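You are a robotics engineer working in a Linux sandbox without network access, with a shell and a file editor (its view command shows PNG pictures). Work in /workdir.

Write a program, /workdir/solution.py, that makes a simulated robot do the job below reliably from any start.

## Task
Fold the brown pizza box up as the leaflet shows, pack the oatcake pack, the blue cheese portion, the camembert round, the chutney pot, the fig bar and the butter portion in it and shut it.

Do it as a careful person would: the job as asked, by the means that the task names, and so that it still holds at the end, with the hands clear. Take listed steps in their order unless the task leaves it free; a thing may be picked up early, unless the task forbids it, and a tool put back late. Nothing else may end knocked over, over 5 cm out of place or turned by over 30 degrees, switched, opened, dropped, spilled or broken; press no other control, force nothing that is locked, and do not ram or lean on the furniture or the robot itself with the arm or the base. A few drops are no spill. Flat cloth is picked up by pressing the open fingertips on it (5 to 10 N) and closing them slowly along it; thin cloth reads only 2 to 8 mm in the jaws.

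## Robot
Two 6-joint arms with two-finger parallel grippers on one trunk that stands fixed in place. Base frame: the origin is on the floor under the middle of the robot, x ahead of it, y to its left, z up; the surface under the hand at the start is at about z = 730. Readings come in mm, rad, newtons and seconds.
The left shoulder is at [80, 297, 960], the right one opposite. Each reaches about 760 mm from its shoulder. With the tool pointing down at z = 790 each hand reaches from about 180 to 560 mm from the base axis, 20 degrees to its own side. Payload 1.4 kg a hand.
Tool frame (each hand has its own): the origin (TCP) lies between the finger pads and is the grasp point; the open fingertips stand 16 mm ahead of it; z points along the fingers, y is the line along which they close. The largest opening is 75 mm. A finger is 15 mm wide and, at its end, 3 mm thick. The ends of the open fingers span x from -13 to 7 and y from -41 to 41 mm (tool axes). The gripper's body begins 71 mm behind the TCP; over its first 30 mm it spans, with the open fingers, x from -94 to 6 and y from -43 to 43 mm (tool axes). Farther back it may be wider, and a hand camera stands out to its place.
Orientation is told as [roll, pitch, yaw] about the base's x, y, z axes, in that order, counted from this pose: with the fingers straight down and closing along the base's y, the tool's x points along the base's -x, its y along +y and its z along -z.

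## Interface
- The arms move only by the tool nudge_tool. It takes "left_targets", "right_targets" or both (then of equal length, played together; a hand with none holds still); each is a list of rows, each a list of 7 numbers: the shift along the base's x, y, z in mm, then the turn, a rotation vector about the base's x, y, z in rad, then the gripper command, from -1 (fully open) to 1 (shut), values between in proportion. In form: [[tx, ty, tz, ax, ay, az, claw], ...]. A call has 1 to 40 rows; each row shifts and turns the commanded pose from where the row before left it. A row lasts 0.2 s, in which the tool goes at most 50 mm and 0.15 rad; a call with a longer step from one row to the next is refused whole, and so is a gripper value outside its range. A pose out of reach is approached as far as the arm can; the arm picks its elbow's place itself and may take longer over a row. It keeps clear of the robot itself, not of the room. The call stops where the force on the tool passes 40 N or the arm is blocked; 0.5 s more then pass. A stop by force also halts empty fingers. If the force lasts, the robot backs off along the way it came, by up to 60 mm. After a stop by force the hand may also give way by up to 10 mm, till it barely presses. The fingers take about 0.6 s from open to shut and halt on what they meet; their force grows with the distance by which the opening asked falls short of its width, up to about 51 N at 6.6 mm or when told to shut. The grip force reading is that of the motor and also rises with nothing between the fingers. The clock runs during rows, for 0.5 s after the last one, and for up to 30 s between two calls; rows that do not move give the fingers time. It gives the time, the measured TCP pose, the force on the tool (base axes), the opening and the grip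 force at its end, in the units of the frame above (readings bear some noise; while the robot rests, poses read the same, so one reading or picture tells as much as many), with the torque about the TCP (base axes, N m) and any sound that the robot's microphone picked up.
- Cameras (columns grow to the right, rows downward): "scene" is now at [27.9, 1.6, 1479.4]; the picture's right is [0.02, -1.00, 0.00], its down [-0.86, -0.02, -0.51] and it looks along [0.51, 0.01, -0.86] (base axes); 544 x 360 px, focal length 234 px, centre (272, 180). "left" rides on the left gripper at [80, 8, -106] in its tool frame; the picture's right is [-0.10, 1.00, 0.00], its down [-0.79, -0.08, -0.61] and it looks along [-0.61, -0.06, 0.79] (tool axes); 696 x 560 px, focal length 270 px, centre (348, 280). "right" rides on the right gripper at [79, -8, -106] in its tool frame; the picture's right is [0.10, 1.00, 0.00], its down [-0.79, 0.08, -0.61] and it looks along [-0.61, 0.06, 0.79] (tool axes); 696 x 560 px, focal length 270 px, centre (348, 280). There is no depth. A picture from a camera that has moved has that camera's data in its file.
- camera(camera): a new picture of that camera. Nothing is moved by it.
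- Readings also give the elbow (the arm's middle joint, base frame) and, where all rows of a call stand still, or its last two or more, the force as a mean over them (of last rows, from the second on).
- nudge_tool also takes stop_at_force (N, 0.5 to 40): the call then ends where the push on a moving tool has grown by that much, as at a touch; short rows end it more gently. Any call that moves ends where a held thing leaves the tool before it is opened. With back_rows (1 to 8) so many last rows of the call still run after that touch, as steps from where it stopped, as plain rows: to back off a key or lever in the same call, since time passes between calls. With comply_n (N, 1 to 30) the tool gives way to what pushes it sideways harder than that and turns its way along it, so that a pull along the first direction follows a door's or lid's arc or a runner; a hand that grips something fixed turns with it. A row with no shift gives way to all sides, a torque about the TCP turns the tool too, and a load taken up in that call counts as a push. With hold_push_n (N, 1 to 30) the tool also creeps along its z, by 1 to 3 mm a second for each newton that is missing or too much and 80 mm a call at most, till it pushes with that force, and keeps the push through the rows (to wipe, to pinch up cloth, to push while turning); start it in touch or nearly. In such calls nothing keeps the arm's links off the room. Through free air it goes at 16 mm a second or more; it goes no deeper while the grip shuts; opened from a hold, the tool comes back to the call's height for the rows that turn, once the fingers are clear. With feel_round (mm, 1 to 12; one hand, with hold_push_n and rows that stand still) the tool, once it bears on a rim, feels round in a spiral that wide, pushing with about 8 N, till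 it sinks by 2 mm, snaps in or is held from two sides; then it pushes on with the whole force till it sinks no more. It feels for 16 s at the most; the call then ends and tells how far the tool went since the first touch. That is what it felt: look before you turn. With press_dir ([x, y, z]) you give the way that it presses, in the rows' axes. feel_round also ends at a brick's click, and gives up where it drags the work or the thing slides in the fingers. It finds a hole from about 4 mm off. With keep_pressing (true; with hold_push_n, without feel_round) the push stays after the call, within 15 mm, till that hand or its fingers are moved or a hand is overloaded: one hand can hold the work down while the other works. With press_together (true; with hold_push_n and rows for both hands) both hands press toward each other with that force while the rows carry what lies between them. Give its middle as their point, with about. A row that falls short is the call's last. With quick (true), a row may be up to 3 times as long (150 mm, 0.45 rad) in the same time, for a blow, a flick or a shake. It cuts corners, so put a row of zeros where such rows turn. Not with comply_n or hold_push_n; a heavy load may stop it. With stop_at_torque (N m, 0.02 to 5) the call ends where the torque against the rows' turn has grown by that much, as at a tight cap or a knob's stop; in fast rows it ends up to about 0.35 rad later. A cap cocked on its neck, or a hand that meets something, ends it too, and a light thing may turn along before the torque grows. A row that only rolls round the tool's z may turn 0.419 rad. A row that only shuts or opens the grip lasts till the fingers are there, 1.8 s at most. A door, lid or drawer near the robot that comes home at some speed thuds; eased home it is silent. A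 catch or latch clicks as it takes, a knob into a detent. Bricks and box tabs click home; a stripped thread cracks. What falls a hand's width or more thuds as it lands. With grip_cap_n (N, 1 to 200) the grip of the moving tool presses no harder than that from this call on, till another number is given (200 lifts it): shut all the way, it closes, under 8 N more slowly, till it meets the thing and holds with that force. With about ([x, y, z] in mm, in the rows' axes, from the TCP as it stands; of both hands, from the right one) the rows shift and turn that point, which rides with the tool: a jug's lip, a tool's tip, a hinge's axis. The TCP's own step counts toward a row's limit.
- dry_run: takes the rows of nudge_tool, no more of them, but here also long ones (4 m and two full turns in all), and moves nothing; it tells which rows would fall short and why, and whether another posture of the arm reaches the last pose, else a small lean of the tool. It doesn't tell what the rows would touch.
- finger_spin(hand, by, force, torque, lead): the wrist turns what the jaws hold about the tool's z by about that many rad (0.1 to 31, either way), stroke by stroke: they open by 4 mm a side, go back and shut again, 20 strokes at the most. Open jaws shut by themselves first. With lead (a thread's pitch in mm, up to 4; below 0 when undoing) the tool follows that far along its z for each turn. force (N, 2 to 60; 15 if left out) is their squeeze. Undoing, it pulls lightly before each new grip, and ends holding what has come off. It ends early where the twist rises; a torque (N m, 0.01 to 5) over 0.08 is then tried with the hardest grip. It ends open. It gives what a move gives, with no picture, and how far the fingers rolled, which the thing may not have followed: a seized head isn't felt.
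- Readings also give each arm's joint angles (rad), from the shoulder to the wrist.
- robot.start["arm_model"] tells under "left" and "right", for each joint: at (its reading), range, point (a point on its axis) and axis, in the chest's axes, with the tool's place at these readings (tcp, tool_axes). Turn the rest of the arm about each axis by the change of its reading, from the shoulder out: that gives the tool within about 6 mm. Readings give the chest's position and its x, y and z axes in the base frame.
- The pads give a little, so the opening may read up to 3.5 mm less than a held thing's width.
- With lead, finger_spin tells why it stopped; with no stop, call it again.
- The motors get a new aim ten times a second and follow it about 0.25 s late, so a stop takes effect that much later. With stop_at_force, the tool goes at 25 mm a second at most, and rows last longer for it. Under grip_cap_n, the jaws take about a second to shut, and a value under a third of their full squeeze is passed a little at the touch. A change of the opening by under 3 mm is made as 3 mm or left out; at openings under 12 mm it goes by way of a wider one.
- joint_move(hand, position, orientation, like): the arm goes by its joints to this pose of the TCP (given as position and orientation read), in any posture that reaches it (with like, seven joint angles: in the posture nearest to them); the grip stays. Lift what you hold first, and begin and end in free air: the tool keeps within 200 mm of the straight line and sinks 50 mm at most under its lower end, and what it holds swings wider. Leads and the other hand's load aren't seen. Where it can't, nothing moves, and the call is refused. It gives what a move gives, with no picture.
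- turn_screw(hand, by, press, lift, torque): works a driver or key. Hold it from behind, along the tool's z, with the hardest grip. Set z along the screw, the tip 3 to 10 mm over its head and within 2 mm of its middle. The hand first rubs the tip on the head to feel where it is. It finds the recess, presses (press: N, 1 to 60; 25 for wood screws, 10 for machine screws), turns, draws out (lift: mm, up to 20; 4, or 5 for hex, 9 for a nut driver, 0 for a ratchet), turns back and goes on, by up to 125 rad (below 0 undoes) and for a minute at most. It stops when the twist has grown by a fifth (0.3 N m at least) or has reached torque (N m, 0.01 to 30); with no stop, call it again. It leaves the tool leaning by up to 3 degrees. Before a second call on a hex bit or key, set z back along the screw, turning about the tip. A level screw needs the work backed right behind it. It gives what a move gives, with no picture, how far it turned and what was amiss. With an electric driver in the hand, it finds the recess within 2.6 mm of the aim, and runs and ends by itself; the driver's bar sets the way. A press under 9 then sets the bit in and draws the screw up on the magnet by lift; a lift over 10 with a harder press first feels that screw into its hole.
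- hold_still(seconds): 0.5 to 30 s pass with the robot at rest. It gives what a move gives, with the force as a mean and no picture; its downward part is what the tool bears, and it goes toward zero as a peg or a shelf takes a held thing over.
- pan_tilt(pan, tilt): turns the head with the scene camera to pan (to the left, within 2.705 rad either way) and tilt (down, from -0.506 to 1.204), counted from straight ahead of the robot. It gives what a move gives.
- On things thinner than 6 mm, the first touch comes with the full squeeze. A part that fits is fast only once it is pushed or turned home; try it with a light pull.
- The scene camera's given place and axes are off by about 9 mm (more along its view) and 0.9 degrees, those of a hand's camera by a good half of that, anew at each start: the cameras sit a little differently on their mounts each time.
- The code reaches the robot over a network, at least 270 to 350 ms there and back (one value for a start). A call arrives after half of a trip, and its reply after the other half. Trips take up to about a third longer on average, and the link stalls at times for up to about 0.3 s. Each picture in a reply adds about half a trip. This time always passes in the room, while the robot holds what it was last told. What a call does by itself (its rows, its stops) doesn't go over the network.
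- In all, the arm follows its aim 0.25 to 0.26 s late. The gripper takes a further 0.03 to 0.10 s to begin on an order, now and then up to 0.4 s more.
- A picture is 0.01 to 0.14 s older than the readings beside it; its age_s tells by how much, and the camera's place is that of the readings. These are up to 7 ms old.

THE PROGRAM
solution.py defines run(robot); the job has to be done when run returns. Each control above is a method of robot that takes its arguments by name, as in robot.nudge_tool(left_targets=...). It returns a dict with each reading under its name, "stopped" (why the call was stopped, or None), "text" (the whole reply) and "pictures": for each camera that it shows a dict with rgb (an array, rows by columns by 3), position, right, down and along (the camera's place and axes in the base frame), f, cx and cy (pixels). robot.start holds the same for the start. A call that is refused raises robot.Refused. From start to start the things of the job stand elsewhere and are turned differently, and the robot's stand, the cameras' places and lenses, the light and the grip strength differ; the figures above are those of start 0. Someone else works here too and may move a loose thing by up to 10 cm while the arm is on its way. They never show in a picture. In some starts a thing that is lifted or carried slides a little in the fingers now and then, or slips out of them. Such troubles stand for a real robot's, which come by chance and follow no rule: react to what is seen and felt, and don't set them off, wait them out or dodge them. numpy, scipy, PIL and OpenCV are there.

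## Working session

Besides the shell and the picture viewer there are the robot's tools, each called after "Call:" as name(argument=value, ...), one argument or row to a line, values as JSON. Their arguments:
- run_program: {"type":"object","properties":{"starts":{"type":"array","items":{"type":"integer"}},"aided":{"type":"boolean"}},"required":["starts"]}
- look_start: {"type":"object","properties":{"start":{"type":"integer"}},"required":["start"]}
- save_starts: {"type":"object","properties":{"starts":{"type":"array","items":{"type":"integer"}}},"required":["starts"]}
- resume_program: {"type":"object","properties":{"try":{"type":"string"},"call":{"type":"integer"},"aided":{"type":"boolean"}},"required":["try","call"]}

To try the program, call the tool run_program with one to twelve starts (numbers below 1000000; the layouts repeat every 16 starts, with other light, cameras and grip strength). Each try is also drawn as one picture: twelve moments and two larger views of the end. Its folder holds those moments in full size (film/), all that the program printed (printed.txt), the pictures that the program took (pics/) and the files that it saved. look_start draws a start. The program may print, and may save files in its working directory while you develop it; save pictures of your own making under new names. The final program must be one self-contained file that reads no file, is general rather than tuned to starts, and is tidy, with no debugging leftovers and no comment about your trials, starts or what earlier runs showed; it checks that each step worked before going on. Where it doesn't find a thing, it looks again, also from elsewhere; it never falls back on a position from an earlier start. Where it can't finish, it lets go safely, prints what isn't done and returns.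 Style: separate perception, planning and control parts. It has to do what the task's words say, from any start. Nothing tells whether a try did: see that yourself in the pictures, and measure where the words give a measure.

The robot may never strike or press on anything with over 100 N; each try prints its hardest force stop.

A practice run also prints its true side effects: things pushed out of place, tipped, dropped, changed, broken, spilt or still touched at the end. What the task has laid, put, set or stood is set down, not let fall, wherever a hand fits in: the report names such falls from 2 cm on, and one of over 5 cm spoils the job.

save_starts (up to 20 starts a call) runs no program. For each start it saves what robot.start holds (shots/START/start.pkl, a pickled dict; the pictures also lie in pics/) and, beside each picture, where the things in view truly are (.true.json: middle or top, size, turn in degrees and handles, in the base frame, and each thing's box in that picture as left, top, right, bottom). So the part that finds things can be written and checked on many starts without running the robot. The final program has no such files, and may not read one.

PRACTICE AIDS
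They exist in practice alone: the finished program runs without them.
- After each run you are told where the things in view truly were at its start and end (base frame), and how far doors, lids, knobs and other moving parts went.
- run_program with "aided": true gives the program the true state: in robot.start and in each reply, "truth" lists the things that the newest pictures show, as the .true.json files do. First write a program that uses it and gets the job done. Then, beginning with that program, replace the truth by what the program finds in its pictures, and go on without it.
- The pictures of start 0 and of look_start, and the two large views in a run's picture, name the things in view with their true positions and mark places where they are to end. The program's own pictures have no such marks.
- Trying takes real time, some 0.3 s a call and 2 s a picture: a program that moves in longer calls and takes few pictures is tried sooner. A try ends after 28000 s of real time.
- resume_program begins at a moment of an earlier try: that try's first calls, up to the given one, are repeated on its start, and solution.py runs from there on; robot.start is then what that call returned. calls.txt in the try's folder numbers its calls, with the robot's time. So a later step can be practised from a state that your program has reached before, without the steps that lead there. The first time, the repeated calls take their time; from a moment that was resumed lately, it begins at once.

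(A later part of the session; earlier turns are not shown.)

```bash
cd /workdir; sed -n 420,762p src/e_plan.py
```

```text
        self.body.wait(10)
        self.overfolds[name] += hand.holds(1.2, 12) and hand.tip()[1][:, 2] @ crease.out > sin(40)
        for r in np.linspace(top, 15, 7)[1:]:
            hand.go(*crease.astride(r, height), force=-UP * r / top * 3)
        self.bench.shift([hand], end)
        hand.go(*Crease(name, end).astride(4, height))
        self.bench.let_go(hand)
        self.bench.expect(name, 85, 55, 100)

    def work_on(self, name, top, work, end):
        """One pass on a flat panel, by how far it has got; True once it stands."""
        crease, angle = Crease(name, self.belief.place), self.belief.angle(name)
        self.passes[name] += 1
        if angle < 17 and self.passes[name] % 2 == 0:
            self.lift(crease)
        elif angle < 23:
            self.roll_up(crease, max(angle, 8))
        else:
            self.bend_over(crease, angle, top, work, end)

    def stands(self, name):
        return self.measure(name) > 70 and self.overfolds[name] > 0 or self.overfolds[name] > 2

    def near_side(self):
        name, site = 'near side', self.bench.site
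        if self.stands(name):
            return True
        crease = Crease(name, self.belief.place)
        miss = site.near_crease + 10 - crease.point[0]
        if self.belief.angle(name) < 50 and not -22 < miss < 12:
            return self.bench.drag(np.array([miss, -8, 0]))
        work = np.array([max(site.edge + 40, 360), site.walls[1], 0])
        self.work_on(name, 56, work, site.walls)

    def far_side(self):
        if self.stands('far side'):
            return True
        if self.bench.astray(self.bench.site.walls, (22, 45, 12)):
            return self.bench.carry(self.bench.site.walls)
        self.work_on('far side', 58, None, self.bench.site.walls)

    def pin(self, spot, bearings):
        """Press the blank down with a left fingertip, the hand slanting out of the right one's way."""
        hand, point = self.left, self.bench.frame.at(*spot, CARD)
        ways = [turn(UP, bearing) @ self.bench.frame.X for bearing in bearings]
        R = first((tool_axes(out * sin(slant) - UP * cos(slant), -out) for out in ways for slant in range(48, 70, 3)),
                  lambda R: all(hand.reaches(point + p, R, 1, 26) for p in (10 * R[:, 2], HOVER * UP)))
        self.bench.travel(hand, point + HOVER * UP, R, 26, 1)
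        hand.go(point + 3 * UP, speed=90)
        hand.rest(1)
        hand.go(point, force=-8 * UP)
        self.body.play(slack=25)

    def turn_ear(self, name):
        """Take an ear from above and turn it in about its crease, far past square."""
        hand, frame = self.right, self.bench.frame
        sx, sy = np.sign(PANELS[name].outline.mean(0)[:2])
        found = self.belief.angle(name)

        def pose(lean, angle, rise=0):
            axis = UP * cos(lean) + sx * frame.X * sin(lean)
            ear = turn(axis, sx * sy * angle) @ (sy * frame.Y)
            return frame.at(94 * sx, 95.5 * sy, CARD / 2) + 22 * axis + 42 * ear + rise * UP, tool_axes(-axis, cross(sx * ear, axis))

        lean = first(np.arange(4 if sx < 0 else 0, -12, -2), lambda a: all(hand.reaches(*pose(a, *p)) for p in ((40, 0), (85, 50))))
        start = first(found + np.arange(0, 20, 2), lambda a: all(hand.reaches(*pose(lean, a, z)) for z in (0, 50)))
        top = first(range(150, 110, -3), lambda a: hand.reaches(*pose(lean, a)))
        self.bench.travel(hand, *pose(lean, start, 50), 45 + 1.5 * (start - found))
        hand.go(*pose(lean, start), speed=80)
        hand.go(width=3, squeeze=10)
        hand.rest(3)
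        self.body.play(cap=18)
        self.bench.expect(name, found, -15, 100)
        self.belief.loosen(3, 1)
        if not hand.holds(1, 10):
            return self.bench.let_go(hand, 45)
        for angle in np.arange(top, start, -7.5)[::-1]:
            hand.go(*pose(lean, angle), moment=-0.15 * sx * sy * pose(lean, 0)[1][:, 2], swing=0.7)
        self.body.wait(12 if sy > 0 else 2)
        for angle in np.arange(top, 84, -7.5)[1:]:
            hand.go(*pose(lean, angle), swing=0.7)
        hand.rest(1)
        self.body.play()
        held = hand.holds(1, 10)
        self.bench.let_go(hand, 28)
        self.bench.expect(name, *((86, 60, 100) if held else (found, -15, 100)))

    def ears(self, side, spot, bearings):
        """Turn both ears of a side in, with the blank pinned at a spot."""
        bench, names = self.bench, (side + ' front ear', side + ' back ear')
        bench.inspect(self.right, (0, -60, HOVER + 20), 90, names[:1])
        if names[1] in bench.doubts:
            bench.inspect(self.right, (0, -30, HOVER + 20), -80, names)
        open_ears = [name for name in names if self.belief.angle(name) < 66]
        if not open_ears:
            return True
        if bench.astray(bench.site.walls):
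            return bench.carry(bench.site.walls)
        bench.hover(self.right, bench.frame.at(0, -70, HOVER + 20), 90)
        self.pin(spot, bearings)
        for name in open_ears:
            bench.confirm(self.right)
            self.turn_ear(name)
        self.left.go()
        self.left.go(self.left.aimed_tip(1)[0] + HOVER * UP)
        bench.park(self.left)

    def near_ears(self):
        return self.ears('near', (70, 185), (-100, -90))

    def far_ears(self):
        site = self.bench.site
        return self.ears('far', (max(site.edge + 30 - site.walls[0], -60), 142), (-44, -52, -60, -68))

    def front_edge(self):
        """Raise the end of the front strip, so that a finger gets under it."""
        angle = self.measure('inner') + self.belief.angle('rim')
        crease = Crease('inner', self.belief.place)
        if angle > 14:
            return True
        self.belief.set_angle('rim', 3, 3)
        self.passes['inner'] += 1
        if angle < 7:
            self.lift(crease, 14, 36)
        else:
            self.roll_up(crease, angle, 42, 9)

    def front_wall(self):
        """While the right hand holds the near side upright, roll the front strip over the ears and seat its tabs."""
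        bench, hand, site = self.bench, self.left, self.bench.site
        bench.inspect(self.right, (-30, -20, HOVER + 10), 90)
        bench.grip_side('far side', -10, 6)
        bench.let_go(self.right, 30)
        self.belief.loosen(3, 1)
        bench.inspect(self.right, (-30, -20, HOVER + 10), 90)
        bench.grip_side('near side', -45, 0, 22)
        bench.shift([self.right], site.front)
        self.press_side()
        bench.travel(hand, bench.frame.at(-5, 225, HOVER), bench.frame.front_tool(-42, 8), 0, -1)
        bench.confirm(self.right)
        bench.confirm(hand)
        self.body.heard = ''
        bench.expect('front', 45, 0, 100)
        self.sweep(self.UNDER_STRIP, self.FRONT_UP)
        if bench.astray(site.rolled, (99, 50, 99)):
            self.right.go(force=5 * bench.frame.Y - 3 * UP)
            self.body.play()
            bench.shift([self.right, hand], site.rolled)
            self.press_side()
            bench.look(self.right)
        self.sweep(self.OVER_RIM, self.RIM_DOWN)
        latched = self.seat_tabs()
        bench.let_go(hand, 36 if latched else 75)
        bench.park(hand)
        if latched:
            for name, angle in (('front', 90), ('rim', 86), ('inner', 94), ('near side', 89), ('far side', 89)):
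                bench.expect(name, angle)
            self.right.go(moment=-0.25 * bench.frame.Y)
            bench.shift([self.right], site.near_wing)
        bench.let_go(self.right)
        return latched

    def press_side(self):
        frame = self.bench.frame
        self.right.go(force=2.5 * frame.Y - 14 * UP, moment=0.15 * frame.Y)

    def sweep(self, *paths):
        """Lead the inner left fingertip through the marks of these paths."""
        hand, frame = self.left, self.bench.frame
        for marks in paths:
            lean = first(range(6, 50, 2), lambda a: all(hand.reaches(frame.at(-5, y, z), frame.front_tool(roll, a - 2), -1, width + 15)
                                                        for y, z, roll, width, *_ in marks))
            for y, z, roll, width, along, up in marks:
                hand.go(frame.at(-5, y, z), frame.front_tool(roll, lean), width, finger=-1, force=along * frame.Y + up * UP, speed=60)
                hand.rest(1)
                if y < 200:
                    self.body.play()

    def seat_tabs(self):
        """Squeeze the double wall flat at its foot, then ease the grip and stroke it down till both tabs have clicked."""
        hand, frame = self.left, self.bench.frame
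        for cap, push in ((12, 19), (15, 23), (8, 15), (18, 26)):
            for _ in range(3):
                high = hand.tip(-1)[0][2] - TABLE - 13
                if abs(high) > 3.5:
                    hand.go(force=hand.aim.force - np.clip(0.45 * high, -4, 6) * UP)
                    hand.rest(1)
                    self.body.play()
            hand.go(frame.at(-5, 96, 12), width=8, squeeze=SHUT, finger=0, force=-frame.Y - UP, speed=40)
            hand.rest(6)
            self.body.play(cap=200)
            hand.rest(2)
            hand.go(frame.at(-5, 96, 6), force=-frame.Y - push * UP, speed=40)
            hand.rest(4)
            self.body.play(cap=cap)
            if self.body.heard.count('click') >= 2:
                return True
            hand.go(force=-2 * UP)
            hand.go(frame.at(-5, 76, 15), width=40, finger=-1, force=frame.Y, speed=40)
            self.body.play()
        return 'click' in self.body.heard

    def flap(self):
        site = self.bench.site
        if self.stands('flap'):
            return True
        if self.bench.astray(site.near_wing, (35, 60, 15)):
            return self.bench.carry(site.near_wing)
        self.work_on('flap', 52, None, site.near_wing)

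    def near_wing(self):
        name, site = 'near wing', self.bench.site
        if self.stands(name):
            return True
        crease = Crease(name, self.belief.place)
        if abs(crease.point[0] - Crease(name, site.near_wing).point[0]) > self.bench.leeway(site.near_wing, 14):
            return self.bench.carry(site.near_wing)
        self.work_on(name, 61, crease.place_for(*((258, -10) if site.edge > 310 else (238, -3))), site.far_wing)

    def far_wing(self):
        site = self.bench.site
        if self.stands('far wing'):
            return True
        if self.bench.astray(site.far_wing, (22, 60, 12)):
            return self.bench.carry(site.far_wing)
        self.work_on('far wing', 60, None, site.packing)

    def hold_front(self):
        """Clamp the front wall with the left hand and press it on the table."""
        hand, bench = self.left, self.bench
        for arrived in (False, True):
            frame = bench.frame
            point = frame.at(-5, 95, 26)
            lean = first(range(6, 45, 2), lambda a: all(hand.reaches(point + z * UP, frame.front_tool(-2, a - 2)) for z in (0, 55)))
            bench.travel(hand, point + 52 * UP, frame.front_tool(-2, lean), 45)
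            if not arrived:
                bench.confirm(hand)
        hand.go(point, speed=80)
        hand.go(width=9, squeeze=SHUT)
        hand.rest(3)
        hand.go(force=-10 * UP)
        self.body.play(cap=200)
        if not hand.holds(5, 16):
            raise Interrupted('missed the front wall')

    def back_wall(self):
        """Swing the lid up by its near wing, which folds the back wall; it then stands half open."""
        bench, hand = self.bench, self.right
        if 'back' in bench.doubts:
            bench.inspect(hand, (-150, -120, 150), 0, ['back'])
            if self.belief.angle('back') > 25:
                return True
        bench.inspect(hand, (0, -200, HOVER + 10), 90)
        if bench.astray(bench.site.packing, (25, 30, 9)):
            return bench.carry(bench.site.packing)
        self.hold_front()
        frame, start = bench.frame, self.belief.angle('back')

        def pose(angle, rise=0):
            point = frame.on_lid(0.9 * angle, 0.1 * angle, -92, 152, 20) + rise * UP
            tools = (turn(frame.X, roll) @ upright(frame.place[2] + 90) for roll in np.arange(10 - 0.15 * angle, -30, -3))
            return point, first(tools, lambda R: hand.reaches(point, R))

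        bench.travel(hand, *pose(start, 55), 40)
        hand.go(*pose(start), speed=70)
        hand.go(width=3, squeeze=20)
        hand.rest(4)
        self.body.play(cap=16)
        if not hand.holds(1, 10):
            raise Interrupted('missed the wing')
        bench.expect('back', 45, 0, 80)
        self.belief.set_angle('lid', 3, 4)
        for angle in np.linspace(start, 100, 16)[1:]:
            hand.go(*pose(angle))
        self.body.wait(4)
        for angle in np.linspace(100, 45, 9)[1:]:
            hand.go(*pose(angle))
        hand.go(width=26)
        hand.rest(2)
        hand.go(hand.aimed_tip()[0] + 60 * (frame.Y * cos(45) + UP * sin(45)))
        self.body.play(cap=200)
        bench.let_go(self.left)
        self.belief.loosen(5, 1.5)

    def shut(self):
        """Push the lid over from behind; the left hand holds the box, then guides the flap in."""
        bench, hand = self.bench, self.right
        bench.park(hand)
        self.hold_front()
        frame, x = bench.frame, -10
        end = frame.local(frame.on_lid(self.belief.angle('back'), self.belief.angle('lid'), x, 188, 0))

        def behind(y, z, roll):
            point = frame.at(x, y, z)
            return point, frame.front_tool(roll, first(range(20, 70, 4), lambda a: hand.reaches(point, frame.front_tool(roll + 3, a - 3))))

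        bench.travel(hand, *behind(min(end[1] - 45, -300), 110, 62), 0)
        bench.expect('back', 55, 0, 95)
        hand.go(*behind(-200, 108, 62))
        hand.go(*behind(-120, 98, 58), force=3 * frame.Y - UP)
        self.left.rest(6)
        self.left.go(force=-10 * UP - 2 * frame.Y, moment=0.3 * frame.X)
        self.body.play()

        def press(angle, along, roll, forward, down):
            hand.go(frame.on_lid(90, angle, x, along, -4), frame.front_tool(roll, 20), force=forward * frame.Y - down * UP, speed=40)
            hand.rest(3)

        press(20, 48, 52, 4.5, 3)
        press(38, 48, 45, 3, 6)
        self.body.play()
        guide = frame.front_tool(-32, first(range(10, 45, 2), lambda a: self.left.reaches(frame.at(0, 84, 56), frame.front_tool(-32, a - 2))))
        self.left.go()
        self.left.go(width=28)
        self.left.rest(1)
        self.left.go(frame.at(-5, 104, 64), frame.front_tool(-20, 0) @ frame.front_tool(-32, 0).T @ guide)
        self.left.go(frame.at(0, 100, 64), guide, 0)
        self.left.go(frame.at(0, 84, 56), speed=40)
        self.left.rest(2)
        self.body.settle(self.left)
        press(52, 48, 38, 3, 8)
        press(64, 50, 32, 2.5, 9)
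        self.body.play()
        bench.expect('back', 88)
        for push in (2, 5, 8):
            press(78, 53, 26, 2 + 0.5 * push, 11)
            self.left.go(force=-push * frame.Y)
            bench.expect('lid', 78, 35, 95)
            bench.look(self.left, ['lid'])
            if self.belief.angle('lid') > 79.5:
                break
        self.left.go(frame.at(0, 104, 66))
        self.left.go(frame.at(0, 170, 100))
        self.body.play()
        press(84, 54, 22, 0, 14)
        press(90, 54, 20, 0, 16)
        self.body.wait(5)
        hand.go()
        hand.go(hand.aimed_tip()[0] + 80 * UP, frame.front_tool(10, 20), speed=70)
        bench.expect('lid', 90, 20, 95)
        self.belief.loosen(5, 1.5)
        bench.inspect(self.left, (-30, 150, 90), -70, ['lid'])
        return self.belief.angle('lid') > 85
```

```bash
cd /workdir; cat src/f_pack.py; cat src/c_food.py; cat /tmp/ed.py
```

```text
def finger_outline(width):
    """Points on the outside of the fingers, the gripper's body and its camera, in the tool frame."""
    zs = np.linspace(-65, 16, 12)
    lows, thicks = (np.interp(zs, [-65, -45, -15, 0, 16], v) for v in ([-94, -55, -30, -18, -6], [30, 20, 8, 5, 3]))
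    points = [(x, s * (width / 2 + y), z) for z, low, thick in zip(zs, lows, thicks) for x, y in ((low, 2), (7, thick)) for s in (-1, 1)]
    return np.array(points + [(x, y, z) for x, z in ((-94, -71), (10, -71), (106, -104)) for y in (-50, 0, 50)])


class Grasp:
    """A way to take a food: the hand, whether the jaws span its length, and how far the fingers slant."""

    def __init__(self, food, hand, lengthwise, pitch):
        self.food, self.hand, self.lengthwise, self.pitch = food, hand, lengthwise, pitch
        self.span = food.length if lengthwise else food.width

    def poses(self, place, floor):
        """Fingertip poses that hold the food at a place, each with its cost."""
        hand, centre = self.hand, np.r_[place[:2], floor + self.food.height / 2]
        bearing = hand.bearing(centre)
        headings = bearing + np.array([0, -30, 30, -60, 60]) if self.food.round else place[2] + 90 * self.lengthwise + np.array([0, 180])
        for heading in headings:
            for lean in (0, 5, 10, 15):
                R = turn(turn(UP, bearing) @ EY, -lean) @ turn(UP, heading) @ turn(EY, -self.pitch) @ DOWN_POSE
                low = 1 + 7 * abs(R[2, 0]) + self.span / 2 * abs(R[2, 1])
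                tip = np.r_[place[:2], floor + low] + (15 * R[2, 0] + 3) * unit(R[:, 0] * [1, 1, 0])
                if hand.reaches(tip, R) and hand.reaches(np.r_[tip[:2], TABLE + HOVER], R):
                    yield lean ** 2 / 20 + abs((heading - bearing + 180) % 360 - 180) / 90, tip, R
                    break

    def pick(self):
        return min(self.poses(self.food.place, self.food.floor), key=lambda p: p[0], default=(np.inf,))

    def put(self, frame, slot):
        options = []
        for cost, tip, R in self.poses(np.r_[frame.at(*slot, 0)[:2], frame.place[2] + 90], TABLE + CARD):
            x, y, z = frame.local(tip + (finger_outline(self.span + 9) - tip_offset(0, 0)) @ R.T).T
            inside = np.minimum(92.5 - abs(x), np.minimum(89 - y, y + 94))
            room = min(inside[(z < 54) & (inside > -25)].min(), ((z + 1.4 * (y + 99)) / 1.7)[y < -99].min(initial=99))
            options.append((cost + max(5 - room, 0) ** 2 / 12, tip, R))
        return min(options, key=lambda p: p[0], default=(np.inf,))


class Packer:
    """Moves the foods from the tray into the box."""

    SLOTS = [(51, -39), (0, -39), (51, 33), (-51, -39), (0, 33), (-51, 33)]

    def __init__(self, bench):
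        self.bench, self.body = bench, bench.body
        self.packed = []

    def grasps(self, food):
        for hand in self.body.hands:
            for lengthwise in (True,) if food.round else (True, False):
                for pitch in (5, 15, 25, 33, 41, 50):
                    grasp = Grasp(food, hand, lengthwise, pitch)
                    cost = grasp.pick()[0] + abs(pitch - 15) / 15 + (not lengthwise) + 2 * (hand is self.bench.right)
                    if cost < np.inf:
                        yield cost, grasp

    def plan(self, loose):
        """Share the free slots out among the loose foods; gives (grasp, slot) pairs, the farthest slot first."""
        frame = self.bench.frame
        taken = np.array([frame.local(np.r_[food.place[:2], TABLE])[:2] for food in self.packed] + [(999, 999)])
        free = sorted(self.SLOTS, key=lambda slot: -norm((taken - slot) / (51, 72), axis=1).min())[:len(loose)]
        table = []
        for food in loose:
            grasps = sorted(self.grasps(food), key=lambda g: g[0])
            table.append([])
            for slot in free:
                best = (1e3, None)
                for cost, grasp in grasps:
                    if cost < best[0]:
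                        best = min(best, (cost + grasp.put(frame, slot)[0], grasp), key=lambda g: g[0])
                table[-1].append(best)
        pairs = zip(*linear_sum_assignment([[cost for cost, _ in row] for row in table]))
        return sorted([(table[i][k][1], free[k]) for i, k in pairs if table[i][k][1]], key=lambda p: self.SLOTS.index(p[1]))

    def sight(self, hand, food, reach):
        """Measure a food's place anew from where the hand is."""
        return not self.bench.seek_foods(self.bench.food_shot(hand), [food], spots_around(food.place, reach, 4), 0.44)

    def take(self, grasp):
        bench, hand, food = self.bench, grasp.hand, grasp.food
        bench.park(self.body.other(hand))
        for _ in range(3):
            before, pose = food.place.copy(), grasp.pick()[1:]
            if not pose:
                raise Interrupted('out of reach')
            bench.travel(hand, np.r_[pose[0][:2], TABLE + HOVER], pose[1], 75)
            if not self.sight(hand, food, 16):
                food.place = None
                raise Interrupted('food not where expected')
            if norm(food.place[:2] - before[:2]) < 12:
                break
        pose = grasp.pick()[1:]
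        if not pose:
            raise Interrupted('out of reach')
        tip, R = pose
        hand.go(tip + 28 * UP, R, min(grasp.span + 19, 75), speed=90)
        hand.rest(1)
        self.body.settle(hand, cap=200)
        hand.go(tip, speed=40)
        hand.go(force=-1.5 * UP)
        hand.rest(1)
        hand.go(width=grasp.span, squeeze=SHUT)
        hand.rest(9)
        self.body.play(cap=5)
        if not hand.holds(grasp.span - 6, grasp.span + 6):
            raise Interrupted('missed the food')
        hand.aim.width = hand.width

    def stow(self, grasp, slot):
        bench, hand, food = self.bench, grasp.hand, grasp.food
        for last in (False, False, True):
            try:
                _, tip, R = grasp.put(bench.frame, slot)
                bench.travel(hand, np.r_[tip[:2], TABLE + HOVER], R)
                bench.look(hand)
                tip, R = grasp.put(bench.frame, slot)[1:] or (tip, R)
                hand.go(tip + 30 * UP, R, speed=70)
                hand.rest(1)
                self.body.settle(hand)
                hand.go(tip, speed=35)
                hand.go(force=-2 * UP)
                hand.rest(2)
                self.body.play()
                break
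            except Interrupted:
                hand.cancel()
                if last or not hand.holds(grasp.span - 6, grasp.span + 6):
                    raise
        bench.let_go(hand, hand.width + 10)
        food.place, food.floor = np.r_[bench.frame.at(*slot, 0)[:2], bench.frame.place[2] + 90], TABLE + CARD
        self.packed.append(food)

    def take_stock(self):
        """See from above which foods lie in the box."""
        bench, missing = self.bench, self.bench.foods
        bench.park(bench.right)
        for spot, heading in (((-20, 30, 130), -45), ((10, 60, 110), -90), ((-20, 0, 110), -10)):
            if missing is bench.foods or any(food in self.packed for food in missing):
                shot = bench.inspect(bench.left, spot, heading)
                spots = [bench.frame.at(*spot, 0)[:2] for spot in spots_around((0, 0), 76, 4)]
                for food in missing:
                    food.floor = TABLE + CARD
                missing = bench.seek_foods(shot, missing, np.array(spots), 0.48)
        self.packed = [food for food in bench.foods if food not in missing]
        return missing

    def pack(self):
        loose = self.take_stock()
        if not loose:
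            return True
        lost = self.bench.scout(loose)
        for grasp, slot in self.plan([food for food in loose if food not in lost]):
            self.take(grasp)
            self.stow(grasp, slot)


def job(bench, folder, packer):
    """The steps in their order: what each one does, its method, and how often it may be tried."""
    return [('find the things', bench.survey, 3), ('fold the near side up', folder.near_side, 16),
            ('fold the far side up', folder.far_side, 14), ('turn the near ears in', folder.near_ears, 6),
            ('lift the front strip', folder.front_edge, 8), ('turn the far ears in', folder.far_ears, 6),
            ('roll the front wall', folder.front_wall, 4),
            ('fold the flap', folder.flap, 12), ('fold the near wing', folder.near_wing, 14),
            ('fold the far wing', folder.far_wing, 14), ('raise the back wall', folder.back_wall, 5),
            ('pack the foods', packer.pack, 10), ('shut the lid', folder.shut, 3)]


def work(bench, steps):
    for index, (_, step, tries) in enumerate(steps):
        if not bench.persist(step, tries):
            print('Not done:', '; '.join(name for name, *_ in steps[index:]))
            break
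    else:
        print('The box is folded, packed and shut.')
    bench.persist(bench.stand_clear, 3)


def run(robot):
    bench = Bench(robot)
    work(bench, job(bench, Folder(bench), Packer(bench)))


def table_edge(views):
    """The x of the table's front edge, from (shot, camera) pairs: the longest straight break along y."""
    xs, ys = np.arange(190, 420, 2.0), np.arange(-620, 200, 5.0)
    grid = np.stack([*np.meshgrid(xs, ys, indexing='ij'), np.full((len(xs), len(ys)), TABLE)], -1)
    votes, counts = 0, 0
    for shot, camera in views:
        pixels, depth = camera.project(grid)
        colours = gaussian_filter1d(lookup(shot.colours, pixels), 2, axis=1)
        seen = (lookup(shot.clear, pixels) > 0.5) & (depth > 50)
        wood = np.median(colours[-25:][seen[-25:]], 0) if seen[-25:].any() else 0
        strange = np.minimum(norm(colours - wood, axis=2), 1.0)
        rise = np.roll(strange, 2, 0) - np.roll(strange, -2, 0)
        plain = 1 - uniform_filter1d(strange, 15, axis=0, origin=-7)
        seen &= np.roll(seen, 2, 0) & np.roll(seen, -2, 0)
        votes += (np.clip(rise / 0.15, 0, 1) * plain * seen).sum(1)
        counts += seen.sum(1)
    share = (votes / (counts + 30))[2:-2]
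    return xs[2:-2][share.argmax()] if share.max() > 0.2 else xs[0]


class Food:
    """A food as a prism of one colour. Its place is x, y and the heading of its long side."""

    def __init__(self, name, length, width, height, hue, hue_spread, saturation):
        self.name, self.length, self.width, self.height = name, length, width, height
        self.hue, self.hue_spread, self.saturation = hue, hue_spread, saturation
        self.round = length == width
        self.place, self.floor = None, TABLE + 4
        if self.round:
            angles = np.arange(24) * 15
            self.normals = np.c_[cos(angles), sin(angles)]
            self.outline = self.normals * width / 2
        else:
            sides = [(1, 0), (0, 1), (-1, 0), (0, -1)]
            self.normals = np.repeat(sides, 6, 0)
            along = np.tile(np.linspace(-0.85, 0.85, 6), 4)[:, None]
            self.outline = (self.normals + along * self.normals[:, ::-1]) * [length / 2, width / 2]

    @staticmethod
    def spread(places, vectors):
        c, s = cos(places[:, 2:]), sin(places[:, 2:])
        return np.stack([c * vectors[:, 0] - s * vectors[:, 1], s * vectors[:, 0] + c * vectors[:, 1]], -1)

    def colour_map(self, shot):
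        hue, saturation, value = cv2.split(shot.hsv)
        low, high = self.saturation
        fits = np.exp(-(((hue - self.hue + 180) % 360 - 180) / self.hue_spread) ** 4)
        fits *= np.clip((saturation - low) / 0.08 + 1, 0, 1) * np.clip((high - saturation) / 0.08 + 1, 0, 1)
        return (fits * np.clip(value / (0.15 if low else 0.25) - 0.8, 0, 1)).astype('f4')

    def fit(self, shot, camera, places, colour, gap):
        """How well the silhouette (judged `gap` mm to either side) and the colour fit at each place."""
        normals, outline = self.spread(places, self.normals), places[:, None, :2] + self.spread(places, self.outline)
        facing = ((camera.position[:2] - outline) * normals).sum(2) > 0

        def pixels(outward, height):
            return camera.project(np.concatenate([outline + outward * normals, np.full_like(outline[..., :1], height)], 2))[0]

        total, count, top = 0, 0, self.floor + self.height
        for height, weight in ((top, 1 - 0.4 * facing), (self.floor, 0.6 * facing)):
            inner, outer, beyond = (pixels(k * gap, height) for k in (-1, 1, 3))
            a, b, c = (lookup(shot.colours, p) for p in (inner, outer, beyond))
            contrast = np.maximum(norm(a - b, axis=2) - 0.4 * norm(b - c, axis=2), 0)
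            weight = weight * (lookup(shot.clear, inner) > 0.5)
            total, count = total + (contrast / (contrast + 0.08) * weight).sum(1), count + weight.sum(1)
        inside = pixels(-5, top)
        seen = lookup(shot.clear, inside) > 0.5
        coloured = (lookup(colour, inside) * seen).sum(1) / np.maximum(seen.sum(1), 1)
        return total / np.maximum(count, 22) * np.minimum(1.4 * coloured, 0.7 + 0.3 * coloured)

    def seek(self, shot, camera, spots):
        """Look for the food around the given spots; gives its best place and the quality of the fit."""
        colour = self.colour_map(shot)
        pixels = camera.project(np.c_[spots, np.full(len(spots), self.floor + self.height)])[0]
        spots = spots[lookup(cv2.blur(colour * shot.clear, (9, 9)), pixels) > 0.3]
        if not len(spots):
            return None, 0.0
        places = np.array([(*spot, yaw) for spot in spots for yaw in ([0] if self.round else range(0, 180, 20))])
        scores = np.concatenate([self.fit(shot, camera, part, colour, 4) for part in np.array_split(places, len(places) // 20000 + 1)])
        steps, results = np.array(list(np.ndindex(5, 5, 5))) - 2.0, []
        for _ in range(5):
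            place = places[scores.argmax()]
            scores = np.where((abs(places - place) < (15, 15, 30)).all(1), 0, scores)
            for size, gap in ((2, 3), (1, 2), (0.5, 1.5)):
                trials = place + steps * size * [1, 1, 0 if self.round else 2.5]
                fits = self.fit(shot, camera, trials, colour, gap)
                place = np.average(trials, 0, np.exp(60 * (fits - fits.max())))
            results.append((place, fits.max()))
        return max(results, key=lambda r: r[1])


def foods():
    return [Food('oatcake pack', 54, 44, 18, 24, 10, (0.25, 1)), Food('blue cheese portion', 52, 40, 17, 218, 30, (0.12, 1)),
            Food('camembert round', 44, 44, 18, 40, 60, (0, 0.28)), Food('chutney pot', 42, 42, 18, 312, 35, (0.15, 1)),
            Food('fig bar', 55, 30, 17, 105, 30, (0.2, 1)), Food('butter portion', 42, 34, 16, 47, 9, (0.45, 1))]
import re
def sub(path,a,b,count=1):
    s=open(path).read(); assert s.count(a)>=1,(path,a[:60]); assert count!=1 or s.count(a)==1,('many',a[:60]); open(path,'w').write(s.replace(a,b))
def between(path,a,b,new):
    s=open(path).read(); i=s.index(a); j=len(s) if b is None else s.index(b,i+1); open(path,'w').write(s[:i]+new+s[j:])
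G,S,F,C,P,K=['/workdir/src/'+n for n in('a_geom.py','b_see.py','c_food.py','d_ctl.py','e_plan.py','f_pack.py')]
```

```bash
cd /workdir; cat src/b_see.py
```

```text
# ==================================================================================== perception

def edge_samples(spacing=12.0):
    """Points along all cut edges and creases of the blank."""
    rows = []
    for index, panel in enumerate(PANELS.values()):
        corners = panel.outline
        winding = np.sign(cross(corners, np.roll(corners, -1, 0))[:, 2].sum())
        for k, (a, b) in enumerate(zip(corners, np.roll(corners, -1, 0))):
            count, along = int(round(norm(b - a) / spacing)), unit(b - a)
            for t in (np.arange(count) + 0.5) / max(count, 1):
                point, crease = a + (b - a) * t, k == len(corners) - 1
                joined = any(child.parent == panel.name and abs((point - child.hinge) @ child.out) < 0.7
                             and abs(along @ child.out) < 0.1 for child in PANELS.values())
                if panel.parent and not joined:
                    rows.append([index, crease, *point, *along, *(winding * cross(along, UP))])
    rows = np.array(rows)
    return rows[:, 0].astype(int), rows[:, 1] > 0, rows[:, 2:5], rows[:, 5:8], rows[:, 8:11]


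EDGE_PANEL, EDGE_IS_CREASE, EDGE_POINT, EDGE_ALONG, EDGE_OUT = edge_samples()
HULLS = [cv2.convexHull(p.outline[:, :2].astype('f4'))[:, 0] for p in PANELS.values()]


class Camera:
    def __init__(self, picture, position, axes):
        self.f, self.centre = picture['f'], np.array([picture['cx'], picture['cy']]) - 0.5
        self.position, self.axes = position, axes

    def project(self, points):
        local = (points - self.position) @ self.axes
        depth = np.maximum(local[..., 2:], 1e-3)
        return self.centre + self.f * local[..., :2] / depth, depth[..., 0]

    def on_plane(self, pixels, height):
        rays = np.concatenate([(pixels - self.centre) / self.f, np.ones_like(pixels[..., :1])], -1) @ self.axes.T
        return self.position + rays * (height - self.position[2]) / np.minimum(rays[..., 2:], -1e-3)


class Shot:
    """A hand camera's picture, with the arm's state and a mask of what the robot doesn't cover."""

    def __init__(self, picture, name, arm, read, joints, width, other_spheres):
        self.picture, self.name, self.joints = picture, name, joints
        self.rgb = np.asarray(picture['rgb'])
        smooth = cv2.GaussianBlur(self.rgb.astype('f4'), (0, 0), 0.8)
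        self.grey = cv2.GaussianBlur(np.log(self.rgb.astype('f4').mean(2) + 6), (0, 0), 0.7)
        self.hsv = cv2.cvtColor(smooth / 255, cv2.COLOR_RGB2HSV)
        self.colours = np.log(smooth + 12)
        self.colours -= 0.6 * self.colours.mean(2, keepdims=True)
        p, R = arm.pose(read)
        axes = Rotation.from_matrix(np.array([picture[k] for k in ('right', 'down', 'along')]).T).as_matrix()
        self.mount, self.mount_axes = R.T @ (picture['position'] - p), R.T @ axes
        self.width, self.other_spheres = width, other_spheres
        self.clear = None

    def mask_robot(self, camera, tool):
        covered = np.zeros(self.grey.shape, 'u1')
        parts = [[(x, y, z) for x in (-94, 10) for y in (-56, 56) for z in (-66, -135)]]
        for s in (-1, 1):
            parts.append([(x, s * (self.width / 2 + y), z) for z, low, thick in ((16, -6, 3), (-15, -30, 10), (-65, -94, 32))
                          for x in (low, 7) for y in (0, thick)])
        for part in parts:
            pixels, _ = camera.project(tool[0] + np.array(part) @ tool[1].T)
            cv2.fillConvexPoly(covered, cv2.convexHull(np.clip(pixels, -5e3, 5e3).astype('i4')), 1)
        for (u, v), depth, radius in zip(*camera.project(self.other_spheres[:, :3]), self.other_spheres[:, 3]):
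            if depth > 40 and max(abs(u), abs(v)) < 5e3:
                cv2.circle(covered, (int(u), int(v)), int(1.2 * radius * camera.f / depth), 1, -1)
        self.clear = cv2.erode(1 - covered, np.ones((15, 15)), borderValue=0).astype('f4')


def lookup(image, pixels):
    flat = np.clip(pixels, -9, 5e3).astype('f4').reshape(len(pixels), -1, 2)
    values = cv2.remap(image, flat, None, cv2.INTER_LINEAR, borderMode=cv2.BORDER_REPLICATE)
    return values.reshape(pixels.shape[:-1] + image.shape[2:])


def spots_around(centre, reach, step=5.0):
    offsets = np.arange(-reach, reach + step / 2, step)
    return np.array([(centre[0] + x, centre[1] + y) for x in offsets for y in offsets])


def fingertip_offset(shot, camera, finger):
    """How many pixels a dark fingertip shows off its place for a camera in the tool frame, and how clearly."""
    outline = np.array([(-32, 0.7, -15), (-8, 0.7, 16), (5, 1.2, 16), (5, 3.2, 16), (5, 5.7, 0), (5, 8.7, -15)])
    corners = camera.project((outline + [0, shot.width / 2, 0]) * [1, finger, 1])[0]
    sides, offset = np.diff(corners, axis=0), np.zeros(2)
    points = (corners[:-1] + sides * np.linspace(0.1, 0.9, 7)[:, None, None]).reshape(-1, 2)
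    normals = np.tile(sides[:, ::-1] * [finger, -finger] / norm(sides, axis=1)[:, None], (7, 1))
    for reach, step in ((30, 1), (1, 0.2)):
        offsets = spots_around(offset, reach, step)
        inner, outer = (lookup(shot.grey, points + offsets[:, None] + k * normals) for k in (-1.5, 1.5))
        contrast = np.maximum(outer - inner, 0)
        scores = (contrast / (contrast + 0.5)).mean(1)
        offset = offsets[scores.argmax()]
    return offset, scores.max()


def hidden_by_box(points, eye, turns, shifts, own=-1, ignore=()):
    """Which points have a panel between them and the eye."""
    hidden = np.zeros(len(points), bool)
    for k, hull in enumerate(HULLS):
        if NAMES[k] not in ignore:
            local, start = (points - shifts[k]) @ turns[k], (eye - shifts[k]) @ turns[k]
            height = (local[:, 2] - CARD / 2) * np.sign(start[2] - CARD / 2)
            share = (CARD / 2 - start[2]) / np.where(height < 0, local[:, 2] - start[2], 1)
            crossing = start[:2] + (local[:, :2] - start[:2]) * share[:, None]
            sides, offsets = np.roll(hull, -1, 0) - hull, crossing[:, None] - hull
            inside = (sides[:, 0] * offsets[..., 1] - sides[:, 1] * offsets[..., 0]) / norm(sides, axis=1) > 0.3
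            hidden |= (height < -1) & inside.all(1) & (own != k)
    return hidden


class Edges:
    """The box's edges as a camera would see them, and the traces of edges in the picture across each."""

    def __init__(self, camera, place, angles, ignore=(), only=None):
        self.camera = camera
        self.turns, self.shifts = turns, shifts = panel_poses(place, angles)
        R, angle = turns[EDGE_PANEL], np.asarray(angles)[EDGE_PANEL]
        middle, along, out = (np.einsum('nij,nj->ni', R, v) for v in (EDGE_POINT, EDGE_ALONG, EDGE_OUT))
        middle += shifts[EDGE_PANEL]
        sight = camera.position - middle
        face = np.sign((sight * R[:, :, 2]).sum(1))
        inset = EDGE_IS_CREASE * (face > 0) * CARD / 2 * np.tan(rad(np.clip(angle, 0, 120) / 2))
        points = middle + R[:, :, 2] * (face * CARD / 2)[:, None] - out * inset[:, None]
        wanted = np.array([n not in ignore and (only is None or rides_on(n, only)) for n in NAMES])[EDGE_PANEL]
        lifted = points + R[:, :, 2] * face[:, None] * 0.5 - out * EDGE_IS_CREASE[:, None]
        keep = wanted & (camera.project(points)[1] > 25)
        keep[keep] = ~hidden_by_box(lifted[keep], camera.position, turns, shifts, EDGE_PANEL[keep], ignore)
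        self.panel, self.points, self.along = EDGE_PANEL[keep], points[keep], along[keep]
        self.soft = (EDGE_IS_CREASE & (angle < 14))[keep]
        self.pixels, self.depth = camera.project(self.points)
        self.stroke = camera.project(self.points + self.along)[0] - self.pixels
        across = camera.project(self.points + out[keep])[0] - self.pixels
        self.normal = self.stroke[:, ::-1] * [1, -1] / (norm(self.stroke, axis=1)[:, None] + 1e-9)
        scale = (across * self.normal).sum(1)
        self.normal *= np.where(scale < 0, -1, 1)[:, None]
        self.step = np.where(self.soft, np.clip(0.55 * abs(scale), 0.45, 1.5), 0.6)
        cut_face_seen = (sight * out).sum(1) > 0.25 * norm(sight, axis=1)
        self.darkens = (cut_face_seen & ~EDGE_IS_CREASE)[keep]
        self.telling = (np.minimum(abs((sight * R[:, :, 2]).sum(1)) / norm(sight, axis=1) / 0.2, 1) * ~EDGE_IS_CREASE)[keep]

    def trace(self, shot, reach):
        """Peaks of edge strength (0 to 1) within `reach` steps to either side of each sample."""
        offsets = np.arange(-reach - 16, reach + 17)
        line = self.pixels[:, None] + self.normal[:, None] * (self.step[:, None] * offsets)[..., None]
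        length = norm(self.stroke, axis=1, keepdims=True) + 1e-9
        taps = (self.stroke * np.clip(6 * length, 3, 14) / length)[:, None] * np.linspace(-1, 1, 9)[:, None]
        profile = lookup(shot.grey, line[:, :, None] + taps[:, None]).mean(2)
        clear = lookup(shot.clear, line) > 0.5
        slope = gaussian_filter1d(profile, 1.7, order=1) * 6
        sharp = abs(slope) - 0.7 * abs(gaussian_filter1d(profile, 8, order=1)) * 6
        sharp *= np.where(self.darkens[:, None] & (slope > 0), 0.25, 1)
        valley = gaussian_filter1d(profile, 8) - gaussian_filter1d(profile, 3.2)
        valley -= 2.5 * abs(gaussian_filter1d(profile, 6, order=1))
        strength = np.where(self.soft[:, None], valley / 0.012, sharp / 0.05)
        peak = (strength > np.roll(strength, 1, 1)) & (strength >= np.roll(strength, -1, 1)) & (strength > 0) & clear
        self.peaks = (peak * strength ** 2 / (1 + strength ** 2))[:, 16:-16]
        self.clear = clear[:, 16:-16]
        return self

    def support(self, blur):
        """For each sample and offset: how much edge lies near, and where its middle is."""
        offsets = np.arange(self.peaks.shape[1]) - self.peaks.shape[1] // 2
        weight, moment = (gaussian_filter1d(v, blur, mode='constant') * blur * 2.5 for v in (self.peaks, self.peaks * offsets))
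        return weight, moment / (weight + 1e-9)

    def gradient(self):
        """How many steps each sample moves across itself for a twist (turn, shift) of its panel."""
        camera = self.camera
        slant = ((self.pixels - camera.centre) * self.normal).sum(1, keepdims=True)
        push = np.c_[camera.f * self.normal, -slant] @ camera.axes.T / (self.depth * self.step)[:, None]
        return np.c_[cross(self.points, push), push]


def evidence(weight, clear):
    """Log odds that a sample lies on an edge of the box."""
    return np.log(0.35 + 2.6 * np.minimum(weight, 1)) * clear


def twists(points, axes):
    return np.c_[axes, cross(points, axes)]


class Belief:
    """Gaussian estimate of the arms' errors, the box's place and its creases.

    For each arm: joint offsets (6) and gains (6), tilt and shift of its foot (6), turn and shift of its
    camera (6). JITTER is the error of a single picture's camera pose."""

    ARM = {'right': slice(0, 24), 'left': slice(24, 48)}
    PLACE, ANGLES, JITTER = slice(48, 51), slice(51, 51 + len(NAMES)), slice(-6, None)

    def __init__(self, arms):
        self.arms = arms
        self.jitter = np.array([rad(0.15)] * 3 + [0.5] * 3)
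        self.cov = np.diag(np.r_[np.ones(51), np.full(len(NAMES), 1e-3), self.jitter] ** 2)
        self.mean = np.zeros(len(self.cov))
        for name, where in self.ARM.items():
            arm = arms[name]
            p, _, points, axes = arm.chain(arm.solve(arm.middle, DOWN_POSE))
            root = np.diag(np.r_[rad([0.9] * 3 + [2.6] * 3), [0.009] * 6, rad([0.3, 0.5, 0.3]), [3.5] * 3, [rad(0.4)] * 3, [4.5] * 3])
            root[15:18, :6] = -cross(axes, p - points).T @ root[:6, :6]
            self.cov[where, where] = root @ root.T
            self.mean[where][13] = rad(-0.8)
        self.random, self.mount_checks = np.random.default_rng(0), dict.fromkeys(arms, 0)

    place = property(lambda self: self.mean[self.PLACE])
    angles = property(lambda self: self.mean[self.ANGLES])

    def true_arm(self, name, mean=None):
        """The arm as it truly stands, with the offsets and gains of its joints."""
        errors = (self.mean if mean is None else mean)[self.ARM[name]]
        return self.arms[name].moved(errors[12:15], errors[15:18]), errors[:6].copy(), errors[6:12].copy()

    def angle(self, name):
        return self.angles[NAMES.index(name)]

    def reset(self, where, values, spread):
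        self.mean[where] = values
        self.cov[where, :] = self.cov[:, where] = 0
        index = np.arange(len(self.mean))[where]
        self.cov[index, index] = np.square(spread)

    def set_angle(self, name, value, spread):
        self.reset(self.ANGLES.start + NAMES.index(name), value, spread)

    def loosen(self, shift, yaw):
        """The box may have moved by about this much."""
        self.cov[self.PLACE, self.PLACE] += np.diag([shift, shift, yaw]) ** 2

    def camera(self, shot, mean=None):
        """The camera's estimated pose, the tool's, and the twists of the camera by the state's parts."""
        mean = self.mean if mean is None else mean
        mount = mean[self.ARM[shot.name]][18:] + mean[self.JITTER]
        arm, offsets, gains = self.true_arm(shot.name, mean)
        swing = shot.joints - arm.home
        p, R, points, axes = arm.chain(shot.joints + offsets + gains * swing)
        camera = Camera(shot.picture, p + R @ (shot.mount + mount[3:]), R @ spin(mount[:3]) @ shot.mount_axes)
        joints, still = twists(points, axes), np.zeros((3, 3))
        moves = np.r_[joints, joints * swing[:, None], twists(arm.middle, np.eye(3)), np.c_[still, np.eye(3)],
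                      twists(camera.position, R.T), np.c_[still, R.T]]
        return camera, (p, R), moves

    def check_mount(self, shot):
        """Learn how a camera sits on its hand from where its first pictures show the open fingertips."""
        def camera(mount):
            return Camera(shot.picture, shot.mount + mount[3:], spin(mount[:3]) @ shot.mount_axes)

        if shot.width < 55 or self.mount_checks[shot.name] >= 6:
            return
        where = np.arange(len(self.mean))[self.ARM[shot.name]][18:]
        for finger in (-1, 1):
            mount, tip, J = self.mean[where], tip_offset(finger, shot.width) + 5 * EX, np.zeros((2, len(self.mean)))
            offset, quality = fingertip_offset(shot, camera(mount), finger)
            pixels = np.array([camera(mount + step).project(tip)[0] for step in np.eye(7, 6, -1) * 1e-4])
            J[:, where] = (pixels[1:] - pixels[0]).T / 1e-4
            weight = np.linalg.inv(J @ self.cov @ J.T + 3 * np.eye(2))
            if quality > 0.45 and offset @ weight @ offset < 16:
                gain = self.cov @ J.T @ weight
                self.mean, self.cov = self.mean + gain @ offset, self.cov - gain @ J @ self.cov
                self.mount_checks[shot.name] += 1

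    def jacobian(self, shot, edges, mean):
        gradient, moves = edges.gradient(), self.camera(shot, mean)[2]
        J = np.zeros((len(gradient), len(mean)))
        J[:, self.ARM[shot.name]] = -gradient @ moves.T
        J[:, self.JITTER] = -gradient @ moves[18:].T
        J[:, self.PLACE] = np.c_[gradient[:, 3:5], gradient @ rad(twists(edges.shifts[:1], UP[None])[0])]
        hinges, axes = (np.einsum('nij,nj->ni', edges.turns, [getattr(p, k) for p in PANELS.values()]) for k in ('hinge', 'axis'))
        creases = gradient @ rad(twists(hinges + edges.shifts, axes)).T * RIDES[edges.panel]
        J[:, self.ANGLES.start + 1:self.ANGLES.stop] = creases[:, 1:]
        return J

    def match(self, shot, mean, spread, tries, ignore=()):
        """Slide the edge model onto the picture from many starting points around `mean`.

        `spread` scales their scatter. Gives the best one's score, state and covariance, and the share of
        the edges in view that were found."""
        edges = Edges(self.camera(shot, mean)[0], mean[self.PLACE], mean[self.ANGLES], ignore)
        if len(edges.points) < 10:
            return -np.inf, mean, self.cov, 0.0
        root = np.linalg.cholesky(self.cov + 1e-12 * np.eye(len(mean)))
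        J = self.jacobian(shot, edges, mean) @ root
        inside = (abs(edges.pixels - edges.camera.centre) < edges.camera.centre + 20).all(1)
        basis = np.linalg.svd(J * inside[:, None], full_matrices=False)[2][:12]
        A, prior = J @ basis.T, np.linalg.solve(root, self.mean - mean)
        width = np.median(norm(A[inside], axis=1)) * spread if inside.any() else 0
        reach = int(np.clip(4 * width, 14, 130))
        edges.trace(shot, reach)
        states = self.random.normal(size=(tries, len(basis))) * spread * (np.arange(tries) > 0)[:, None]
        rows, outer = np.arange(len(A)), (A[:, :, None] * A[:, None]).reshape(len(A), -1)
        for blur in np.repeat([b for b in (12, 7, 4) if b < 0.6 * width] + [2.5, 1.7], 3):
            weight, middle = edges.support(blur)
            index = np.clip(np.rint(states @ A.T).astype(int) + reach, 0, 2 * reach)
            trust = weight[rows, index] / (weight[rows, index] + 0.25) / (blur + 1) ** 2 * inside
            information = (trust @ outer).reshape(tries, len(basis), -1) + np.eye(len(basis))
            states = np.linalg.solve(information, ((trust * middle[rows, index]) @ A + basis @ prior)[..., None])[..., 0]
        index = np.clip(np.rint(states @ A.T).astype(int) + reach, 0, 2 * reach)
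        scores = evidence(weight[rows, index], edges.clear[rows, index]).sum(1) - ((states - basis @ prior) ** 2).sum(1)
        best = scores.argmax()
        state = prior + basis.T @ (states[best] - basis @ prior)
        cov = root @ (np.eye(len(mean)) + basis.T @ (np.linalg.inv(information[best]) - np.eye(len(basis))) @ basis) @ root.T
        seen = edges.clear[rows, index[best]]
        found = (weight[rows, index[best]][seen] > 0.3).sum() / max(seen.sum(), 25)
        return scores[best], mean + root @ state, cov, found

    def settle(self, shot, mean, spread=1.2, tries=150, ignore=()):
        for k in range(3):
            score, mean, cov, found = self.match(shot, mean, spread * (1, 0.25, 0)[k], (tries, 20, 1)[k], ignore)
        return score, mean, cov, found

    def accept(self, score, mean, cov, found):
        if found < 0.55 or score < 8:
            return False
        self.mean, self.cov = mean, cov
        self.reset(self.JITTER, 0, self.jitter)
        for arm in self.ARM.values():
            self.cov[arm, arm] += np.diag([rad(0.02)] * 6 + [0] * 9 + [0.1] * 3 + [0] * 6) ** 2
        return True

    def rough_places(self, shot, xs, ys, yaws, ignore, count=4):
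        """The likeliest places of the box on a grid, by the picture's edges of each direction."""
        maps = []
        for heading in np.arange(12) * 15:
            u, v = np.meshgrid(np.arange(-9, 10), np.arange(-9, 10))
            along, across = u * cos(heading) + v * sin(heading), v * cos(heading) - u * sin(heading)
            bell = np.exp(-along ** 2 / 40 - across ** 2 / 4.5)
            kernels = (bell * across, bell * (across ** 2 - (bell * across ** 2).sum() / bell.sum()))
            step, valley = (cv2.filter2D(shot.grey, -1, (2 * k / abs(k).sum()).astype('f4')) for k in kernels)
            for strength in (abs(step) / 0.05, np.maximum(valley - 0.5 * abs(step), 0) / 0.02):
                near = cv2.dilate(strength ** 2 / (1 + strength ** 2) * shot.clear, np.ones((9, 9)))
                maps.append((near - cv2.GaussianBlur(near, (0, 0), 16)) * shot.clear)
        maps, camera, results = np.array(maps), self.camera(shot)[0], []
        shifts = np.array([(x, y, 0) for x in xs for y in ys])
        for yaw in yaws:
            edges = Edges(camera, (xs.mean(), ys.mean(), yaw), self.angles, ignore)
            points = edges.points[::2] + (shifts - shifts.mean(0))[:, None]
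            pixels = camera.project(points)[0]
            stroke = camera.project(points + edges.along[::2])[0] - pixels
            layer = np.rint(deg(np.arctan2(stroke[..., 1], stroke[..., 0])) / 15).astype(int) % 12 * 2 + edges.soft[::2]
            u, v = np.clip(pixels, 0, np.array(shot.grey.shape[::-1]) - 1).astype(int).T
            results.append(np.c_[shifts[:, :2], np.full(len(shifts), yaw), maps[layer.T, v, u].sum(0)])
        results, places = np.concatenate(results), []
        for _ in range(count):
            places.append(results[results[:, 3].argmax(), :3])
            results = results[(abs(results[:, :3] - places[-1]) > (20, 20, 7)).any(1)]
        return places

    def find(self, shot, xs, ys, yaws, doubtful=()):
        """Search a wide area for the box; tells whether it was found."""
        shot.mask_robot(*self.camera(shot)[:2])
        results, mean, cov, ignore = [], self.mean, self.cov, riders(doubtful)
        for place in self.rough_places(shot, xs, ys, yaws, ignore):
            self.mean, self.cov = mean.copy(), cov.copy()
            self.reset(self.PLACE, place, (25, 25, 5))
            results.append(self.settle(shot, self.mean, 0.6, 400, ignore))
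        self.mean, self.cov = mean, cov
        return self.accept(*max(results, key=lambda r: r[0]))

    def scan(self, shot, mean, name, angles):
        """The angle at which a panel's cut edges fit the picture best, and their evidence; a view edge on counts little."""
        camera, scores = self.camera(shot, mean)[0], []
        for angle in angles:
            trial = mean[self.ANGLES].copy()
            trial[NAMES.index(name)] = angle
            edges = Edges(camera, mean[self.PLACE], trial, only=name)
            scores.append(edges.telling @ evidence(edges.trace(shot, 8).support(3.0)[0][:, 8], edges.clear[:, 8]) if len(edges.points) else 0)
        return angles[np.argmax(scores)], max(scores)

    def track(self, shot, unknown=None, doubtful=()):
        """Update from a picture; tells whether the box was recognised.

        `unknown` maps panels to the range in which their angle is sought; `doubtful` ones are left out."""
        shot.mask_robot(*self.camera(shot)[:2])
        ignore, cov = riders([*(unknown or {}), *doubtful]), self.cov.copy()
        fit = self.settle(shot, self.mean, ignore=ignore)
        if fit[3] < 0.72:
            self.loosen(20, 5)
            wider = self.settle(shot, self.mean, 1.0, 600, ignore)
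            if wider[0] > fit[0] + 8:
                fit = wider
            else:
                self.cov = cov
        if unknown and fit[3] > 0.45:
            mean = fit[1]
            for name, (low, high) in unknown.items():
                angle, _ = self.scan(shot, mean, name, np.arange(low, high + 1, 2.5))
                self.set_angle(name, angle, 4)
                mean[self.ANGLES.start + NAMES.index(name)] = angle
            fit = self.settle(shot, mean, 0.1, 20, riders(doubtful))
        return self.accept(*fit)
```

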